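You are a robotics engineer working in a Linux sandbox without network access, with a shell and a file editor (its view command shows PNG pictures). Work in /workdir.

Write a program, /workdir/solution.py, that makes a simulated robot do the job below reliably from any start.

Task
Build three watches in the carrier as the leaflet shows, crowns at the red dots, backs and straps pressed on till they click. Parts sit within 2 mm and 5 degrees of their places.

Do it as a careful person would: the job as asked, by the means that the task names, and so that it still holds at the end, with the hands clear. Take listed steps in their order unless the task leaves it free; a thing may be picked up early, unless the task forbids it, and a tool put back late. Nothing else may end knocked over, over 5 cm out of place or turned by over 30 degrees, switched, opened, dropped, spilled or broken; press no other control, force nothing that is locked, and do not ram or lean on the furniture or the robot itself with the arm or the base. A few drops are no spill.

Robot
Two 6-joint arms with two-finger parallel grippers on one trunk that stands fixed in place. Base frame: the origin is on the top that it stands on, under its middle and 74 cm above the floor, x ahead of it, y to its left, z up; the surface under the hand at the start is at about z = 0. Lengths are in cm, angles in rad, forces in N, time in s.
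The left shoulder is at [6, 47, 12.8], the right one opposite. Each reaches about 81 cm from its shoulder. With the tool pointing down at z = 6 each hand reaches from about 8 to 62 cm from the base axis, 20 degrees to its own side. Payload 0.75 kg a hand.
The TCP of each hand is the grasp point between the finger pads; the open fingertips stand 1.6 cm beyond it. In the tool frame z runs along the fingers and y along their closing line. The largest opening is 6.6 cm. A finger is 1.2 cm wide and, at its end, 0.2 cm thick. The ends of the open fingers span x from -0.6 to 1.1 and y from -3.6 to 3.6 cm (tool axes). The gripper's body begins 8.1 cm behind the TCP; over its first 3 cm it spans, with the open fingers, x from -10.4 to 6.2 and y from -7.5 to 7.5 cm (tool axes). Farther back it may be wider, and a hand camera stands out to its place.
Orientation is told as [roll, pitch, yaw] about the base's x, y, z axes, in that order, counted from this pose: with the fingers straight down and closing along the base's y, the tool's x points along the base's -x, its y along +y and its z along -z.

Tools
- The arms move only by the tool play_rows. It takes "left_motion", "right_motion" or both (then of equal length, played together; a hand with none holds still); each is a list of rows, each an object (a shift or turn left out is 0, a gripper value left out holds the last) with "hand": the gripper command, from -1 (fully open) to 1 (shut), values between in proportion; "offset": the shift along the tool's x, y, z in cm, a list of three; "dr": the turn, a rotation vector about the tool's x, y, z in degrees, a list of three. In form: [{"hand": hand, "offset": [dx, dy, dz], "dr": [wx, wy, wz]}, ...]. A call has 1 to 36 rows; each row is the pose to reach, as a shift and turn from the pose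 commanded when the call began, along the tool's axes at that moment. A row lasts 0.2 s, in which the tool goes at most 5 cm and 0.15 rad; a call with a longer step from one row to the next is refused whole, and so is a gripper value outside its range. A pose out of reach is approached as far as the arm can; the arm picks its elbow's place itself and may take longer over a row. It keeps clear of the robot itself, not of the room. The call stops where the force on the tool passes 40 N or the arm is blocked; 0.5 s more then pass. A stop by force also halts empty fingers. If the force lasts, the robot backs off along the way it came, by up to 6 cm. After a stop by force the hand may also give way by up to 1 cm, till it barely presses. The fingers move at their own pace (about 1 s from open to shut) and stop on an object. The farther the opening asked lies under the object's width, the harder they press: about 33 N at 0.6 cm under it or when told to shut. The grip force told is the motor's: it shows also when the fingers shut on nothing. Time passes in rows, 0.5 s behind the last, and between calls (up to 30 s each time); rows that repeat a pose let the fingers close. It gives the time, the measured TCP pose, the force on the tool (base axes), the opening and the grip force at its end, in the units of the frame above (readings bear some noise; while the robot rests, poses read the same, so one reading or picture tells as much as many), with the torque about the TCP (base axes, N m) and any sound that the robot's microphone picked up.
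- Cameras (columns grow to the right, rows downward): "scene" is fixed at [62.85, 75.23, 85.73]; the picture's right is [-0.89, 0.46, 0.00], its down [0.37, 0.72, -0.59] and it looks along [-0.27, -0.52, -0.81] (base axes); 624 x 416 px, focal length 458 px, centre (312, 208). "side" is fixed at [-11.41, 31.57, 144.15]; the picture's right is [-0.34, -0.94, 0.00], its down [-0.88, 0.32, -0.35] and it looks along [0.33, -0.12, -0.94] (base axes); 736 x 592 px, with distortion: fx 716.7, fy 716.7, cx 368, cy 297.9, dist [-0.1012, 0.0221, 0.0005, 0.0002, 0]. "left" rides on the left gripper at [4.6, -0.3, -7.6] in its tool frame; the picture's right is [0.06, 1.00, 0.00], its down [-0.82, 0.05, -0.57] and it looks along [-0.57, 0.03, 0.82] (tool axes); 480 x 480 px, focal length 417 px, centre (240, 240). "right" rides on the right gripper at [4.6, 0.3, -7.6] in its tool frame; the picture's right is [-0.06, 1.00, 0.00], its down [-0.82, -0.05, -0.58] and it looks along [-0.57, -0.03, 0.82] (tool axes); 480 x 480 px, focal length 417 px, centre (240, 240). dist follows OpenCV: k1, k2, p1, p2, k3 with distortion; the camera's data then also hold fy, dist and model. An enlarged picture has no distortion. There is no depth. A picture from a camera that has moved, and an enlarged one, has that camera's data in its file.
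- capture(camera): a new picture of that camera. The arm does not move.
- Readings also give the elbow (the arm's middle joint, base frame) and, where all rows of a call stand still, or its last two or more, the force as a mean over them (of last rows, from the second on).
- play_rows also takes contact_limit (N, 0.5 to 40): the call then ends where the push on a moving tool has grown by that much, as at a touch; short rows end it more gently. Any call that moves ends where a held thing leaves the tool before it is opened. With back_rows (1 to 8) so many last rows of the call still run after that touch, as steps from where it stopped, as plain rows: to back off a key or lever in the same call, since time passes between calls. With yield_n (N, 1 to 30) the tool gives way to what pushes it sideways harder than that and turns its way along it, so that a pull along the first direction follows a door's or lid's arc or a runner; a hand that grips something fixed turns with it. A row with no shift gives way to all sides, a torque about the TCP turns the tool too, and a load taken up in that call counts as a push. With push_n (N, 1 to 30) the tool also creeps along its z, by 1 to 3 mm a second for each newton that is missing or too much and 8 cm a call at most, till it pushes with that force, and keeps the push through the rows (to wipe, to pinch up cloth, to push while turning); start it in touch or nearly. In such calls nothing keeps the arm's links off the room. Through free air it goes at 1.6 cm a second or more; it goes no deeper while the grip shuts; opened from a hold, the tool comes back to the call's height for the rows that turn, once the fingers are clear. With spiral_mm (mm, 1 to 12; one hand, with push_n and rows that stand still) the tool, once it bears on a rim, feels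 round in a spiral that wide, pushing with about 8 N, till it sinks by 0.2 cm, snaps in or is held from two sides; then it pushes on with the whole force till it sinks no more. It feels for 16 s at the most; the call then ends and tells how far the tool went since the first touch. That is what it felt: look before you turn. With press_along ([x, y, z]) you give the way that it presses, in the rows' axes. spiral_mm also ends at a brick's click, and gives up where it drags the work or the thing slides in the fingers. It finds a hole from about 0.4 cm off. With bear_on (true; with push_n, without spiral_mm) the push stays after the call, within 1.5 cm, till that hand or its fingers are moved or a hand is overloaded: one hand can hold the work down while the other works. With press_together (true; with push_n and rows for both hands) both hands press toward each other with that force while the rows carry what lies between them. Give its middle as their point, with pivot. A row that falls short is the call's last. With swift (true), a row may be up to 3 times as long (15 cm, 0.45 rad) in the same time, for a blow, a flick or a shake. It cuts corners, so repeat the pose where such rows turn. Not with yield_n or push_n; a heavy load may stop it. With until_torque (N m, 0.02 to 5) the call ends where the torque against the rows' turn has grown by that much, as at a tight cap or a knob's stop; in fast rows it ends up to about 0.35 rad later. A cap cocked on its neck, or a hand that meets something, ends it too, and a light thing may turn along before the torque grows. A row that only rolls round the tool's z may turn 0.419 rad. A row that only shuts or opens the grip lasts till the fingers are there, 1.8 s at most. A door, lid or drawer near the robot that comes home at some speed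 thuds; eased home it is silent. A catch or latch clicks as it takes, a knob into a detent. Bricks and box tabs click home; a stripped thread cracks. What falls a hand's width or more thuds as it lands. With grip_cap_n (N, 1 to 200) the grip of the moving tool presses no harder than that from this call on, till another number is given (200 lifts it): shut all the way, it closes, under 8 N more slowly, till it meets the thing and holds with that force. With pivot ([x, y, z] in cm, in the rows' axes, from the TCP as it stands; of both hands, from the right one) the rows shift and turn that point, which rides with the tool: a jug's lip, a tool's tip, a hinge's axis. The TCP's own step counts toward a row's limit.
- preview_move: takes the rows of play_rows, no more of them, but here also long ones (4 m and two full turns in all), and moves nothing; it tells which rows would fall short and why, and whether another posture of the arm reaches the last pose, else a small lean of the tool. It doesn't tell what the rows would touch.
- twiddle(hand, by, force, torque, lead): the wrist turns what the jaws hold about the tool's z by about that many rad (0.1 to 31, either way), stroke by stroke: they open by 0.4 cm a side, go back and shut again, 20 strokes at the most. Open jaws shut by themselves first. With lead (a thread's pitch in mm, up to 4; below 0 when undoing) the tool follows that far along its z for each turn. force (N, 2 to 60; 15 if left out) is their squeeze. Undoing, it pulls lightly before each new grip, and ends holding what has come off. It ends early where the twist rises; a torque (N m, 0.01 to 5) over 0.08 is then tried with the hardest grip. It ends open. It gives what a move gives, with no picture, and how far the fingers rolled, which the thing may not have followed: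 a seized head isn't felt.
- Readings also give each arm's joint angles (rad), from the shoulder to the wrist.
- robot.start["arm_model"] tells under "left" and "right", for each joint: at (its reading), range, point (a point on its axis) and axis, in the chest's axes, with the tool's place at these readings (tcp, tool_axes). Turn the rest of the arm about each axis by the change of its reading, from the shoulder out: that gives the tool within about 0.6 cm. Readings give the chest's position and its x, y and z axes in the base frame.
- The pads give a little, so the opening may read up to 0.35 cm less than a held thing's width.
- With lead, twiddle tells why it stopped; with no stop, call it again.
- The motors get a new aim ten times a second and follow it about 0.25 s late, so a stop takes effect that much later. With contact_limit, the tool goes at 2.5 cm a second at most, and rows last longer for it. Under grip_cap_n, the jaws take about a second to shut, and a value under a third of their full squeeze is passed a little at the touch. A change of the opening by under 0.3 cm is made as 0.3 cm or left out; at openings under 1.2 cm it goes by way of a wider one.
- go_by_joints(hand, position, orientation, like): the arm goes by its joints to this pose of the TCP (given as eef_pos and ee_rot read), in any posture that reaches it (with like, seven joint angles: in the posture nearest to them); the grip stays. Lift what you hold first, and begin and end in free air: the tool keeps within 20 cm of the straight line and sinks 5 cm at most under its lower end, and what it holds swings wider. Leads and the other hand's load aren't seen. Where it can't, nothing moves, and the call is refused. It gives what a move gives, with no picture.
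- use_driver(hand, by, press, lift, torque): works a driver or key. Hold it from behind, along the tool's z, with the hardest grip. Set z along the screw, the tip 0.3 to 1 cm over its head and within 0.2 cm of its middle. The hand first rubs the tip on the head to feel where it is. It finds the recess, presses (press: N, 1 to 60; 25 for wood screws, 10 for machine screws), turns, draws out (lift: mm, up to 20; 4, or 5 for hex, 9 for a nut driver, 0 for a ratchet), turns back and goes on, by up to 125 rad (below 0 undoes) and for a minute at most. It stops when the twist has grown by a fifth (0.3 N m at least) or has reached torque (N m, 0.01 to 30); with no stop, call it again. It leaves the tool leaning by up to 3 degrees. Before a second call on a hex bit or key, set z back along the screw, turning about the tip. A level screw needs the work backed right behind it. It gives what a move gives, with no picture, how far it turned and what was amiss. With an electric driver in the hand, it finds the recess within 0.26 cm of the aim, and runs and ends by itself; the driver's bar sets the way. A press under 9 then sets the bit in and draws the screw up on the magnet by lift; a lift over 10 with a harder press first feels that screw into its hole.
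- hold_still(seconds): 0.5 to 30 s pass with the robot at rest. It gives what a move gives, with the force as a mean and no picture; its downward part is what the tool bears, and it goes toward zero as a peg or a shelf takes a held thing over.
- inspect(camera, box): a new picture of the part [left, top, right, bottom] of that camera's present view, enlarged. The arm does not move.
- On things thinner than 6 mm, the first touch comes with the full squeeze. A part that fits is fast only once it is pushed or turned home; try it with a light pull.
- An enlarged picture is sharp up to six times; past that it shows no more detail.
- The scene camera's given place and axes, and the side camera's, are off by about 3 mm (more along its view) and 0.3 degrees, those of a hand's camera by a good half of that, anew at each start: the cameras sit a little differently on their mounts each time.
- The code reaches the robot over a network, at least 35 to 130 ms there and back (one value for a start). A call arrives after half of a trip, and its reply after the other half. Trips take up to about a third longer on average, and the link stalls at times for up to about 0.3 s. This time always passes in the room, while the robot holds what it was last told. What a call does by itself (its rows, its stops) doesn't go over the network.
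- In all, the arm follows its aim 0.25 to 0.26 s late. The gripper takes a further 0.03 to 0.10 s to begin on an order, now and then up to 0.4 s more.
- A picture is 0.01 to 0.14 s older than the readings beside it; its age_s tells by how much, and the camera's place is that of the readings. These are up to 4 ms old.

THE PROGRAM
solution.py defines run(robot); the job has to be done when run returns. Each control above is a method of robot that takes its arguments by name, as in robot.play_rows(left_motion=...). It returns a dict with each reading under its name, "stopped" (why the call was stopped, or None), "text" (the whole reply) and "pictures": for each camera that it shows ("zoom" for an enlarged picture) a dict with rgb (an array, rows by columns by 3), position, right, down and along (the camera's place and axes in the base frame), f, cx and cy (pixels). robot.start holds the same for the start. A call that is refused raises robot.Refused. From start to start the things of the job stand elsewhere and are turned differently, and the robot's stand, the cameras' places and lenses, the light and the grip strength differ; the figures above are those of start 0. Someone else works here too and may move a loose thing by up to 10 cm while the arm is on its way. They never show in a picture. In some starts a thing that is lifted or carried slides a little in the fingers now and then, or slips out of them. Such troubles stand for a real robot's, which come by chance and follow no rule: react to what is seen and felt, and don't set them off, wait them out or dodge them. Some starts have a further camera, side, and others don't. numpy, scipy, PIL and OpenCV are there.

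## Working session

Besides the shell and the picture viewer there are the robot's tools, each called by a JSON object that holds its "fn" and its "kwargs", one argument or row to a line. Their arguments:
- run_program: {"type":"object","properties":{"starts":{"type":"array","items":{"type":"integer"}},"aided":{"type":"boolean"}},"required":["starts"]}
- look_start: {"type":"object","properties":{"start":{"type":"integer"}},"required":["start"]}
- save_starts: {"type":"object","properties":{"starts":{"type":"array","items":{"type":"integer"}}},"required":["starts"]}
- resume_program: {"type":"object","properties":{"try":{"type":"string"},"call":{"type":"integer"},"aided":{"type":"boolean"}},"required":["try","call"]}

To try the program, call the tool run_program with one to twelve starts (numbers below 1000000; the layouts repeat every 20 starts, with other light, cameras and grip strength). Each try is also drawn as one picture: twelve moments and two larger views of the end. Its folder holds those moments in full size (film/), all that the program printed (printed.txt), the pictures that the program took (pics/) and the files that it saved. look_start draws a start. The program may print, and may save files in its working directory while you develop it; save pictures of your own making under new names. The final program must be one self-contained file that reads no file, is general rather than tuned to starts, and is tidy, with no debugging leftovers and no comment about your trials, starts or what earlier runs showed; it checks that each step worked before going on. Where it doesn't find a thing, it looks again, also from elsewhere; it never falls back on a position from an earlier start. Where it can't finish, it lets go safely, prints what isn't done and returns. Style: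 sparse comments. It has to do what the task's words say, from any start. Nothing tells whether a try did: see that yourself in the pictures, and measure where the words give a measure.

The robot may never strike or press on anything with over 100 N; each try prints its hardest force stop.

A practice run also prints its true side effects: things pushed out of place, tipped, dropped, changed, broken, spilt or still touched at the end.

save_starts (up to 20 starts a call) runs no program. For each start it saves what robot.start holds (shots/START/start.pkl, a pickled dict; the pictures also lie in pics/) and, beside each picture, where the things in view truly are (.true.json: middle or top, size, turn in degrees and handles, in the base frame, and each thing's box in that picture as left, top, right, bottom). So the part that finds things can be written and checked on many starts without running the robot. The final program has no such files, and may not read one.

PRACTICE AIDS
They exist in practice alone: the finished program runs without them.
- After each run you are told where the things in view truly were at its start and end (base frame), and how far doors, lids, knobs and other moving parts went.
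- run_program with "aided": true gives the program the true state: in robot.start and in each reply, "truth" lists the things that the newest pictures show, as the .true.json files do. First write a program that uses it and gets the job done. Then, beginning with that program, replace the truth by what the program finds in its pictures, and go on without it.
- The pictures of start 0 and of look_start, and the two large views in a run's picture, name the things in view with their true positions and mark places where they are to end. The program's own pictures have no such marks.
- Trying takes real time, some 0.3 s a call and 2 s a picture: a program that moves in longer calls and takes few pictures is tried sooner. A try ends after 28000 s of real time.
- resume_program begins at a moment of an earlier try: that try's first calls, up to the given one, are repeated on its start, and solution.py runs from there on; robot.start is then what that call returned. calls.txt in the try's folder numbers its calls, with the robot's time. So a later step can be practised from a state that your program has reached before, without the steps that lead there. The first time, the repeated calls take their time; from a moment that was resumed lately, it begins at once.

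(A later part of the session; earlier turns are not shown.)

{"fn": "run_program", "kwargs": {
  "starts": [20,21,23,27,29,31,33,38],
  "aided": true
}}

```text
start 20: the program crashed; ended at 14 s after 6 calls; force stops 0; side effects: none; picture: runs/018_start20/film.png
truly, at the start (base frame, cm): black watch case middle [32.7, 29.3, 0.5], turned -119.0 degrees; framed main board middle [49.9, 45.0, 1.5], turned -85.0 degrees; silver watch cell middle [42.3, 44.3, 1.5], turned -85.0 degrees; white watch case middle [37.7, 59.0, 0.5], turned 56.0 degrees; framed main board middle [50.6, 37.5, 1.5], turned -85.0 degrees; silver watch cell middle [43.0, 36.8, 1.5], turned -85.0 degrees; pink watch case middle [30.7, 43.9, 0.5], turned 101.0 degrees; framed main board middle [51.3, 30.1, 1.5], turned -85.0 degrees; silver watch cell middle [43.7, 29.4, 1.5], turned -85.0 degrees; black back cover middle [19.3, -26.0, 1.6], turned -111.0 degrees; black buckle strap middle [31.0, -29.7, 1.4], turned -111.0 degrees; black holed strap middle [30.6, -34.5, 1.3], turned -111.0 degrees; white back cover middle [24.6, -12.0, 1.6], turned -111.0 degrees; white buckle strap middle [37.4, -12.5, 1.4], turned -111.0 degrees; white holed strap middle [37.1, -17.3, 1.3], turned -111.0 degrees; pink back cover middle [22.0, -19.0, 1.6], turned -111.0 degrees
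truly, at the end (base frame, cm): black watch case middle [32.7, 29.3, 0.5], turned -119.0 degrees; framed main board middle [49.9, 45.0, 1.5], turned -85.0 degrees; silver watch cell middle [42.3, 44.3, 1.5], turned -85.0 degrees; white watch case middle [37.7, 59.0, 0.5], turned 56.0 degrees; framed main board middle [50.6, 37.5, 1.5], turned -85.0 degrees; silver watch cell middle [43.0, 36.8, 1.5], turned -85.0 degrees; pink watch case middle [30.7, 43.9, 0.5], turned 101.0 degrees; framed main board middle [51.3, 30.1, 1.5], turned -85.0 degrees; silver watch cell middle [43.7, 29.4, 1.5], turned -85.0 degrees; black back cover middle [19.3, -26.0, 1.6], turned -111.0 degrees; black buckle strap middle [31.0, -29.7, 1.4], turned -111.0 degrees; black holed strap middle [30.6, -34.5, 1.3], turned -111.0 degrees; white back cover middle [24.6, -12.0, 1.6], turned -111.0 degrees; white buckle strap middle [37.4, -12.5, 1.4], turned -111.0 degrees; white holed strap middle [37.1, -17.3, 1.3], turned -111.0 degrees; pink back cover middle [22.0, -19.0, 1.6], turned -111.0 degrees
Traceback (most recent call last):
  File "solution.py", line 674, in run
    p=a.look(); p.cache={}; p.rgb=p.rgb.astype(np.uint8); out.append((s,dict(rgb=p.rgb,f=p.f,centre=p.centre,size=p.size,told=p.told,eye=p.eye,mount=a.mount,opening=a.opening)))
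  File "solution.py", line 651, in look
    reply = self.take(self.robot.capture(camera=self.side))
  File "solution.py", line 489, in take
    self.read = read_pose(reply, self.side)
                ~~~~~~~~~^^^^^^^^^^^^^^^^^^
  File "solution.py", line 420, in read_pose
    return pose(reply[side + '_eef_pos'], Rotation.from_euler('xyz', reply[side + '_ee_rot']).as_matrix() @ DOWN)
                ~~~~~^^^^^^^^^^^^^^^^^^^
KeyError: 'left_eef_pos'

start 21: the program crashed; ended at 14 s after 6 calls; force stops 0; side effects: none; picture: runs/018_start21/film.png
truly, at the start (base frame, cm): black watch case middle [30.3, 15.5, 0.5], turned 62.0 degrees; framed main board middle [50.1, 25.1, 1.5], turned -90.0 degrees; silver watch cell middle [42.5, 25.0, 1.5], turned -90.0 degrees; white watch case middle [20.7, 20.2, 0.5], turned -115.0 degrees; framed main board middle [50.2, 17.6, 1.5], turned -90.0 degrees; silver watch cell middle [42.6, 17.5, 1.5], turned -90.0 degrees; pink watch case middle [18.3, 32.7, 0.5], turned -53.0 degrees; framed main board middle [50.2, 10.1, 1.5], turned -90.0 degrees; silver watch cell middle [42.6, 10.0, 1.5], turned -90.0 degrees; black back cover middle [27.0, -50.2, 1.6], turned -100.0 degrees; black buckle strap middle [39.1, -51.8, 1.4], turned -100.0 degrees; black holed strap middle [39.6, -56.5, 1.3], turned -100.0 degrees; white back cover middle [29.6, -35.4, 1.6], turned -100.0 degrees; white buckle strap middle [42.4, -33.7, 1.4], turned -100.0 degrees; white holed strap middle [42.9, -38.4, 1.3], turned -100.0 degrees; pink back cover middle [28.3, -42.8, 1.6], turned -100.0 degrees
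truly, at the end (base frame, cm): black watch case middle [30.3, 15.5, 0.5], turned 62.0 degrees; framed main board middle [50.1, 25.1, 1.5], turned -90.0 degrees; silver watch cell middle [42.5, 25.0, 1.5], turned -90.0 degrees; white watch case middle [20.7, 20.2, 0.5], turned -115.0 degrees; framed main board middle [50.2, 17.6, 1.5], turned -90.0 degrees; silver watch cell middle [42.6, 17.5, 1.5], turned -90.0 degrees; pink watch case middle [18.3, 32.7, 0.5], turned -53.0 degrees; framed main board middle [50.2, 10.1, 1.5], turned -90.0 degrees; silver watch cell middle [42.6, 10.0, 1.5], turned -90.0 degrees; black back cover middle [27.0, -50.2, 1.6], turned -100.0 degrees; black buckle strap middle [39.1, -51.8, 1.4], turned -100.0 degrees; black holed strap middle [39.6, -56.5, 1.3], turned -100.0 degrees; white back cover middle [29.6, -35.4, 1.6], turned -100.0 degrees; white buckle strap middle [42.4, -33.7, 1.4], turned -100.0 degrees; white holed strap middle [42.9, -38.4, 1.3], turned -100.0 degrees; pink back cover middle [28.3, -42.8, 1.6], turned -100.0 degrees
Traceback (most recent call last):
  File "solution.py", line 674, in run
    p=a.look(); p.cache={}; p.rgb=p.rgb.astype(np.uint8); out.append((s,dict(rgb=p.rgb,f=p.f,centre=p.centre,size=p.size,told=p.told,eye=p.eye,mount=a.mount,opening=a.opening)))
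  File "solution.py", line 651, in look
    reply = self.take(self.robot.capture(camera=self.side))
  File "solution.py", line 489, in take
    self.read = read_pose(reply, self.side)
                ~~~~~~~~~^^^^^^^^^^^^^^^^^^
  File "solution.py", line 420, in read_pose
    return pose(reply[side + '_eef_pos'], Rotation.from_euler('xyz', reply[side + '_ee_rot']).as_matrix() @ DOWN)
                ~~~~~^^^^^^^^^^^^^^^^^^^
KeyError: 'left_eef_pos'

start 23: the program crashed; ended at 13 s after 6 calls; force stops 0; side effects: none; picture: runs/018_start23/film.png
truly, at the start (base frame, cm): black watch case middle [40.0, 39.2, 0.5], turned 13.0 degrees; framed main board middle [48.2, 24.4, 1.5], turned -84.0 degrees; silver watch cell middle [40.6, 23.7, 1.5], turned -84.0 degrees; white watch case middle [15.8, -4.9, 0.5], turned 157.0 degrees; framed main board middle [48.9, 16.9, 1.5], turned -84.0 degrees; silver watch cell middle [41.3, 16.2, 1.5], turned -84.0 degrees; pink watch case middle [15.6, 24.0, 0.5], turned -62.0 degrees; framed main board middle [49.6, 9.5, 1.5], turned -84.0 degrees; silver watch cell middle [42.0, 8.7, 1.5], turned -84.0 degrees; black back cover middle [23.5, -46.9, 1.6], turned -112.0 degrees; black buckle strap middle [35.1, -50.9, 1.4], turned -112.0 degrees; black holed strap middle [34.6, -55.7, 1.3], turned -112.0 degrees; white back cover middle [29.0, -33.0, 1.6], turned -112.0 degrees; white buckle strap middle [41.8, -33.8, 1.4], turned -112.0 degrees; white holed strap middle [41.4, -38.5, 1.3], turned -112.0 degrees; pink back cover middle [26.2, -40.0, 1.6], turned -112.0 degrees
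truly, at the end (base frame, cm): black watch case middle [40.0, 39.2, 0.5], turned 13.0 degrees; framed main board middle [48.2, 24.4, 1.5], turned -84.0 degrees; silver watch cell middle [40.6, 23.7, 1.5], turned -84.0 degrees; white watch case middle [15.8, -4.9, 0.5], turned 157.0 degrees; framed main board middle [48.9, 16.9, 1.5], turned -84.0 degrees; silver watch cell middle [41.3, 16.2, 1.5], turned -84.0 degrees; pink watch case middle [15.6, 24.0, 0.5], turned -62.0 degrees; framed main board middle [49.6, 9.5, 1.5], turned -84.0 degrees; silver watch cell middle [42.0, 8.7, 1.5], turned -84.0 degrees; black back cover middle [23.5, -46.9, 1.6], turned -112.0 degrees; black buckle strap middle [35.1, -50.9, 1.4], turned -112.0 degrees; black holed strap middle [34.6, -55.7, 1.3], turned -112.0 degrees; white back cover middle [29.0, -33.0, 1.6], turned -112.0 degrees; white buckle strap middle [41.8, -33.8, 1.4], turned -112.0 degrees; white holed strap middle [41.4, -38.5, 1.3], turned -112.0 degrees; pink back cover middle [26.2, -40.0, 1.6], turned -112.0 degrees
Traceback (most recent call last):
  File "solution.py", line 674, in run
    p=a.look(); p.cache={}; p.rgb=p.rgb.astype(np.uint8); out.append((s,dict(rgb=p.rgb,f=p.f,centre=p.centre,size=p.size,told=p.told,eye=p.eye,mount=a.mount,opening=a.opening)))
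  File "solution.py", line 651, in look
    reply = self.take(self.robot.capture(camera=self.side))
  File "solution.py", line 489, in take
    self.read = read_pose(reply, self.side)
                ~~~~~~~~~^^^^^^^^^^^^^^^^^^
  File "solution.py", line 420, in read_pose
    return pose(reply[side + '_eef_pos'], Rotation.from_euler('xyz', reply[side + '_ee_rot']).as_matrix() @ DOWN)
                ~~~~~^^^^^^^^^^^^^^^^^^^
KeyError: 'left_eef_pos'

start 27: the program crashed; ended at 12 s after 6 calls; force stops 0; side effects: none; picture: runs/018_start27/film.png
truly, at the start (base frame, cm): black watch case middle [9.7, 30.1, 0.5], turned -82.0 degrees; framed main board middle [39.6, 51.5, 1.5], turned -90.0 degrees; silver watch cell middle [32.0, 51.6, 1.5], turned -90.0 degrees; white watch case middle [19.9, 38.5, 0.5], turned -42.0 degrees; framed main board middle [39.5, 44.0, 1.5], turned -90.0 degrees; silver watch cell middle [31.9, 44.1, 1.5], turned -90.0 degrees; pink watch case middle [56.1, 32.2, 0.5], turned -54.0 degrees; framed main board middle [39.5, 36.5, 1.5], turned -90.0 degrees; silver watch cell middle [31.9, 36.6, 1.5], turned -90.0 degrees; black back cover middle [21.3, -27.1, 1.6], turned -95.0 degrees; black buckle strap middle [33.5, -27.6, 1.4], turned -95.0 degrees; black holed strap middle [34.4, -32.3, 1.3], turned -95.0 degrees; white back cover middle [22.6, -12.2, 1.6], turned -95.0 degrees; white buckle strap middle [35.2, -9.3, 1.4], turned -95.0 degrees; white holed strap middle [36.1, -14.0, 1.3], turned -95.0 degrees; pink back cover middle [22.0, -19.7, 1.6], turned -95.0 degrees
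truly, at the end (base frame, cm): black watch case middle [9.7, 30.1, 0.5], turned -82.0 degrees; framed main board middle [39.6, 51.5, 1.5], turned -90.0 degrees; silver watch cell middle [32.0, 51.6, 1.5], turned -90.0 degrees; white watch case middle [19.9, 38.5, 0.5], turned -42.0 degrees; framed main board middle [39.5, 44.0, 1.5], turned -90.0 degrees; silver watch cell middle [31.9, 44.1, 1.5], turned -90.0 degrees; pink watch case middle [56.1, 32.2, 0.5], turned -54.0 degrees; framed main board middle [39.5, 36.5, 1.5], turned -90.0 degrees; silver watch cell middle [31.9, 36.6, 1.5], turned -90.0 degrees; black back cover middle [21.3, -27.1, 1.6], turned -95.0 degrees; black buckle strap middle [33.5, -27.6, 1.4], turned -95.0 degrees; black holed strap middle [34.4, -32.3, 1.3], turned -95.0 degrees; white back cover middle [22.6, -12.2, 1.6], turned -95.0 degrees; white buckle strap middle [35.2, -9.3, 1.4], turned -95.0 degrees; white holed strap middle [36.1, -14.0, 1.3], turned -95.0 degrees; pink back cover middle [22.0, -19.7, 1.6], turned -95.0 degrees
Traceback (most recent call last):
  File "solution.py", line 674, in run
    p=a.look(); p.cache={}; p.rgb=p.rgb.astype(np.uint8); out.append((s,dict(rgb=p.rgb,f=p.f,centre=p.centre,size=p.size,told=p.told,eye=p.eye,mount=a.mount,opening=a.opening)))
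  File "solution.py", line 651, in look
    reply = self.take(self.robot.capture(camera=self.side))
  File "solution.py", line 489, in take
    self.read = read_pose(reply, self.side)
                ~~~~~~~~~^^^^^^^^^^^^^^^^^^
  File "solution.py", line 420, in read_pose
    return pose(reply[side + '_eef_pos'], Rotation.from_euler('xyz', reply[side + '_ee_rot']).as_matrix() @ DOWN)
                ~~~~~^^^^^^^^^^^^^^^^^^^
KeyError: 'left_eef_pos'

start 29: the program crashed; ended at 13 s after 6 calls; force stops 0; side effects: none; picture: runs/018_start29/film.png
truly, at the start (base frame, cm): black watch case middle [60.2, 34.6, 0.5], turned 127.0 degrees; framed main board middle [49.7, 35.5, 1.5], turned -95.0 degrees; silver watch cell middle [42.1, 36.2, 1.5], turned -95.0 degrees; white watch case middle [43.6, 46.4, 0.5], turned -19.0 degrees; framed main board middle [49.1, 28.1, 1.5], turned -95.0 degrees; silver watch cell middle [41.5, 28.7, 1.5], turned -95.0 degrees; pink watch case middle [29.0, 41.1, 0.5], turned -128.0 degrees; framed main board middle [48.5, 20.6, 1.5], turned -95.0 degrees; silver watch cell middle [41.0, 21.2, 1.5], turned -95.0 degrees; black back cover middle [23.8, -38.9, 1.6], turned -115.0 degrees; black buckle strap middle [35.2, -43.5, 1.4], turned -115.0 degrees; black holed strap middle [34.5, -48.2, 1.3], turned -115.0 degrees; white back cover middle [30.1, -25.3, 1.6], turned -115.0 degrees; white buckle strap middle [42.9, -26.8, 1.4], turned -115.0 degrees; white holed strap middle [42.2, -31.5, 1.3], turned -115.0 degrees; pink back cover middle [27.0, -32.1, 1.6], turned -115.0 degrees
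truly, at the end (base frame, cm): black watch case middle [60.2, 34.6, 0.5], turned 127.0 degrees; framed main board middle [49.7, 35.5, 1.5], turned -95.0 degrees; silver watch cell middle [42.1, 36.2, 1.5], turned -95.0 degrees; white watch case middle [43.6, 46.4, 0.5], turned -19.0 degrees; framed main board middle [49.1, 28.1, 1.5], turned -95.0 degrees; silver watch cell middle [41.5, 28.7, 1.5], turned -95.0 degrees; pink watch case middle [29.0, 41.1, 0.5], turned -128.0 degrees; framed main board middle [48.5, 20.6, 1.5], turned -95.0 degrees; silver watch cell middle [41.0, 21.2, 1.5], turned -95.0 degrees; black back cover middle [23.8, -38.9, 1.6], turned -115.0 degrees; black buckle strap middle [35.2, -43.5, 1.4], turned -115.0 degrees; black holed strap middle [34.5, -48.2, 1.3], turned -115.0 degrees; white back cover middle [30.1, -25.3, 1.6], turned -115.0 degrees; white buckle strap middle [42.9, -26.8, 1.4], turned -115.0 degrees; white holed strap middle [42.2, -31.5, 1.3], turned -115.0 degrees; pink back cover middle [27.0, -32.1, 1.6], turned -115.0 degrees
Traceback (most recent call last):
  File "solution.py", line 674, in run
    p=a.look(); p.cache={}; p.rgb=p.rgb.astype(np.uint8); out.append((s,dict(rgb=p.rgb,f=p.f,centre=p.centre,size=p.size,told=p.told,eye=p.eye,mount=a.mount,opening=a.opening)))
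  File "solution.py", line 651, in look
    reply = self.take(self.robot.capture(camera=self.side))
  File "solution.py", line 489, in take
    self.read = read_pose(reply, self.side)
                ~~~~~~~~~^^^^^^^^^^^^^^^^^^
  File "solution.py", line 420, in read_pose
    return pose(reply[side + '_eef_pos'], Rotation.from_euler('xyz', reply[side + '_ee_rot']).as_matrix() @ DOWN)
                ~~~~~^^^^^^^^^^^^^^^^^^^
KeyError: 'left_eef_pos'

start 31: the program crashed; ended at 14 s after 6 calls; force stops 0; side effects: none; picture: runs/018_start31/film.png
truly, at the start (base frame, cm): black watch case middle [7.8, 21.6, 0.5], turned -19.0 degrees; framed main board middle [38.5, 36.3, 1.5], turned -92.0 degrees; silver watch cell middle [30.9, 36.6, 1.5], turned -92.0 degrees; white watch case middle [17.4, 19.7, 0.5], turned -46.0 degrees; framed main board middle [38.2, 28.8, 1.5], turned -92.0 degrees; silver watch cell middle [30.6, 29.1, 1.5], turned -92.0 degrees; pink watch case middle [35.4, 48.0, 0.5], turned 146.0 degrees; framed main board middle [37.9, 21.4, 1.5], turned -92.0 degrees; silver watch cell middle [30.3, 21.7, 1.5], turned -92.0 degrees; black back cover middle [21.6, -40.8, 1.6], turned -74.0 degrees; black buckle strap middle [33.2, -36.8, 1.4], turned -74.0 degrees; black holed strap middle [35.7, -40.9, 1.3], turned -74.0 degrees; white back cover middle [17.5, -26.3, 1.6], turned -74.0 degrees; white buckle strap middle [28.2, -19.1, 1.4], turned -74.0 degrees; white holed strap middle [30.7, -23.2, 1.3], turned -74.0 degrees; pink back cover middle [19.5, -33.5, 1.6], turned -74.0 degrees
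truly, at the end (base frame, cm): black watch case middle [7.8, 21.6, 0.5], turned -19.0 degrees; framed main board middle [38.5, 36.3, 1.5], turned -92.0 degrees; silver watch cell middle [30.9, 36.6, 1.5], turned -92.0 degrees; white watch case middle [17.4, 19.7, 0.5], turned -46.0 degrees; framed main board middle [38.2, 28.8, 1.5], turned -92.0 degrees; silver watch cell middle [30.6, 29.1, 1.5], turned -92.0 degrees; pink watch case middle [35.4, 48.0, 0.5], turned 146.0 degrees; framed main board middle [37.9, 21.4, 1.5], turned -92.0 degrees; silver watch cell middle [30.3, 21.7, 1.5], turned -92.0 degrees; black back cover middle [21.6, -40.8, 1.6], turned -74.0 degrees; black buckle strap middle [33.2, -36.8, 1.4], turned -74.0 degrees; black holed strap middle [35.7, -40.9, 1.3], turned -74.0 degrees; white back cover middle [17.5, -26.3, 1.6], turned -74.0 degrees; white buckle strap middle [28.2, -19.1, 1.4], turned -74.0 degrees; white holed strap middle [30.7, -23.2, 1.3], turned -74.0 degrees; pink back cover middle [19.5, -33.5, 1.6], turned -74.0 degrees
Traceback (most recent call last):
  File "solution.py", line 674, in run
    p=a.look(); p.cache={}; p.rgb=p.rgb.astype(np.uint8); out.append((s,dict(rgb=p.rgb,f=p.f,centre=p.centre,size=p.size,told=p.told,eye=p.eye,mount=a.mount,opening=a.opening)))
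  File "solution.py", line 651, in look
    reply = self.take(self.robot.capture(camera=self.side))
  File "solution.py", line 489, in take
    self.read = read_pose(reply, self.side)
                ~~~~~~~~~^^^^^^^^^^^^^^^^^^
  File "solution.py", line 420, in read_pose
    return pose(reply[side + '_eef_pos'], Rotation.from_euler('xyz', reply[side + '_ee_rot']).as_matrix() @ DOWN)
                ~~~~~^^^^^^^^^^^^^^^^^^^
KeyError: 'left_eef_pos'

start 33: the program crashed; ended at 13 s after 6 calls; force stops 0; side effects: none; picture: runs/018_start33/film.png
truly, at the start (base frame, cm): black watch case middle [36.2, 40.3, 0.5], turned 70.0 degrees; framed main board middle [47.9, 24.3, 1.5], turned -97.0 degrees; silver watch cell middle [40.4, 25.2, 1.5], turned -97.0 degrees; white watch case middle [13.7, -2.9, 0.5], turned -13.0 degrees; framed main board middle [47.0, 16.9, 1.5], turned -97.0 degrees; silver watch cell middle [39.4, 17.8, 1.5], turned -97.0 degrees; pink watch case middle [21.6, 31.4, 0.5], turned 132.0 degrees; framed main board middle [46.1, 9.4, 1.5], turned -97.0 degrees; silver watch cell middle [38.5, 10.4, 1.5], turned -97.0 degrees; black back cover middle [25.5, -49.1, 1.6], turned -108.0 degrees; black buckle strap middle [37.3, -52.2, 1.4], turned -108.0 degrees; black holed strap middle [37.2, -57.0, 1.3], turned -108.0 degrees; white back cover middle [30.1, -34.8, 1.6], turned -108.0 degrees; white buckle strap middle [43.0, -34.7, 1.4], turned -108.0 degrees; white holed strap middle [42.8, -39.5, 1.3], turned -108.0 degrees; pink back cover middle [27.8, -41.9, 1.6], turned -108.0 degrees
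truly, at the end (base frame, cm): black watch case middle [36.2, 40.3, 0.5], turned 70.0 degrees; framed main board middle [47.9, 24.3, 1.5], turned -97.0 degrees; silver watch cell middle [40.4, 25.2, 1.5], turned -97.0 degrees; white watch case middle [13.7, -2.9, 0.5], turned -13.0 degrees; framed main board middle [47.0, 16.9, 1.5], turned -97.0 degrees; silver watch cell middle [39.4, 17.8, 1.5], turned -97.0 degrees; pink watch case middle [21.6, 31.4, 0.5], turned 132.0 degrees; framed main board middle [46.1, 9.4, 1.5], turned -97.0 degrees; silver watch cell middle [38.5, 10.4, 1.5], turned -97.0 degrees; black back cover middle [25.5, -49.1, 1.6], turned -108.0 degrees; black buckle strap middle [37.3, -52.2, 1.4], turned -108.0 degrees; black holed strap middle [37.2, -57.0, 1.3], turned -108.0 degrees; white back cover middle [30.1, -34.8, 1.6], turned -108.0 degrees; white buckle strap middle [43.0, -34.7, 1.4], turned -108.0 degrees; white holed strap middle [42.8, -39.5, 1.3], turned -108.0 degrees; pink back cover middle [27.8, -41.9, 1.6], turned -108.0 degrees
Traceback (most recent call last):
  File "solution.py", line 674, in run
    p=a.look(); p.cache={}; p.rgb=p.rgb.astype(np.uint8); out.append((s,dict(rgb=p.rgb,f=p.f,centre=p.centre,size=p.size,told=p.told,eye=p.eye,mount=a.mount,opening=a.opening)))
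  File "solution.py", line 651, in look
    reply = self.take(self.robot.capture(camera=self.side))
  File "solution.py", line 489, in take
    self.read = read_pose(reply, self.side)
                ~~~~~~~~~^^^^^^^^^^^^^^^^^^
  File "solution.py", line 420, in read_pose
    return pose(reply[side + '_eef_pos'], Rotation.from_euler('xyz', reply[side + '_ee_rot']).as_matrix() @ DOWN)
                ~~~~~^^^^^^^^^^^^^^^^^^^
KeyError: 'left_eef_pos'

start 38: the program crashed; ended at 14 s after 6 calls; force stops 0; side effects: none; picture: runs/018_start38/film.png
truly, at the start (base frame, cm): black watch case middle [13.1, 31.1, 0.5], turned -150.0 degrees; framed main board middle [45.3, 36.3, 1.5], turned -97.0 degrees; silver watch cell middle [37.7, 37.2, 1.5], turned -97.0 degrees; white watch case middle [57.4, 37.3, 0.5], turned 138.0 degrees; framed main board middle [44.4, 28.9, 1.5], turned -97.0 degrees; silver watch cell middle [36.8, 29.8, 1.5], turned -97.0 degrees; pink watch case middle [16.5, 10.6, 0.5], turned -52.0 degrees; framed main board middle [43.5, 21.4, 1.5], turned -97.0 degrees; silver watch cell middle [35.9, 22.3, 1.5], turned -97.0 degrees; black back cover middle [25.7, -37.2, 1.6], turned -110.0 degrees; black buckle strap middle [37.4, -40.8, 1.4], turned -110.0 degrees; black holed strap middle [37.0, -45.6, 1.3], turned -110.0 degrees; white back cover middle [30.9, -23.1, 1.6], turned -110.0 degrees; white buckle strap middle [43.7, -23.6, 1.4], turned -110.0 degrees; white holed strap middle [43.4, -28.4, 1.3], turned -110.0 degrees; pink back cover middle [28.3, -30.1, 1.6], turned -110.0 degrees
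truly, at the end (base frame, cm): black watch case middle [13.1, 31.1, 0.5], turned -150.0 degrees; framed main board middle [45.3, 36.3, 1.5], turned -97.0 degrees; white watch case middle [57.4, 37.3, 0.5], turned 138.0 degrees; framed main board middle [44.4, 28.9, 1.5], turned -97.0 degrees; silver watch cell middle [36.8, 29.8, 1.5], turned -97.0 degrees; pink watch case middle [16.5, 10.6, 0.5], turned -52.0 degrees; framed main board middle [43.5, 21.4, 1.5], turned -97.0 degrees; silver watch cell middle [35.9, 22.3, 1.5], turned -97.0 degrees; black back cover middle [25.7, -37.2, 1.6], turned -110.0 degrees; black buckle strap middle [37.4, -40.8, 1.4], turned -110.0 degrees; black holed strap middle [37.0, -45.6, 1.3], turned -110.0 degrees; white back cover middle [30.9, -23.1, 1.6], turned -110.0 degrees; white buckle strap middle [43.7, -23.6, 1.4], turned -110.0 degrees; white holed strap middle [43.4, -28.4, 1.3], turned -110.0 degrees; pink back cover middle [28.3, -30.1, 1.6], turned -110.0 degrees; pink buckle strap middle [40.5, -32.2, 1.4], turned -110.0 degrees
Traceback (most recent call last):
  File "solution.py", line 674, in run
    p=a.look(); p.cache={}; p.rgb=p.rgb.astype(np.uint8); out.append((s,dict(rgb=p.rgb,f=p.f,centre=p.centre,size=p.size,told=p.told,eye=p.eye,mount=a.mount,opening=a.opening)))
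  File "solution.py", line 651, in look
    reply = self.take(self.robot.capture(camera=self.side))
  File "solution.py", line 489, in take
    self.read = read_pose(reply, self.side)
                ~~~~~~~~~^^^^^^^^^^^^^^^^^^
  File "solution.py", line 420, in read_pose
    return pose(reply[side + '_eef_pos'], Rotation.from_euler('xyz', reply[side + '_ee_rot']).as_matrix() @ DOWN)
                ~~~~~^^^^^^^^^^^^^^^^^^^
KeyError: 'left_eef_pos'
```

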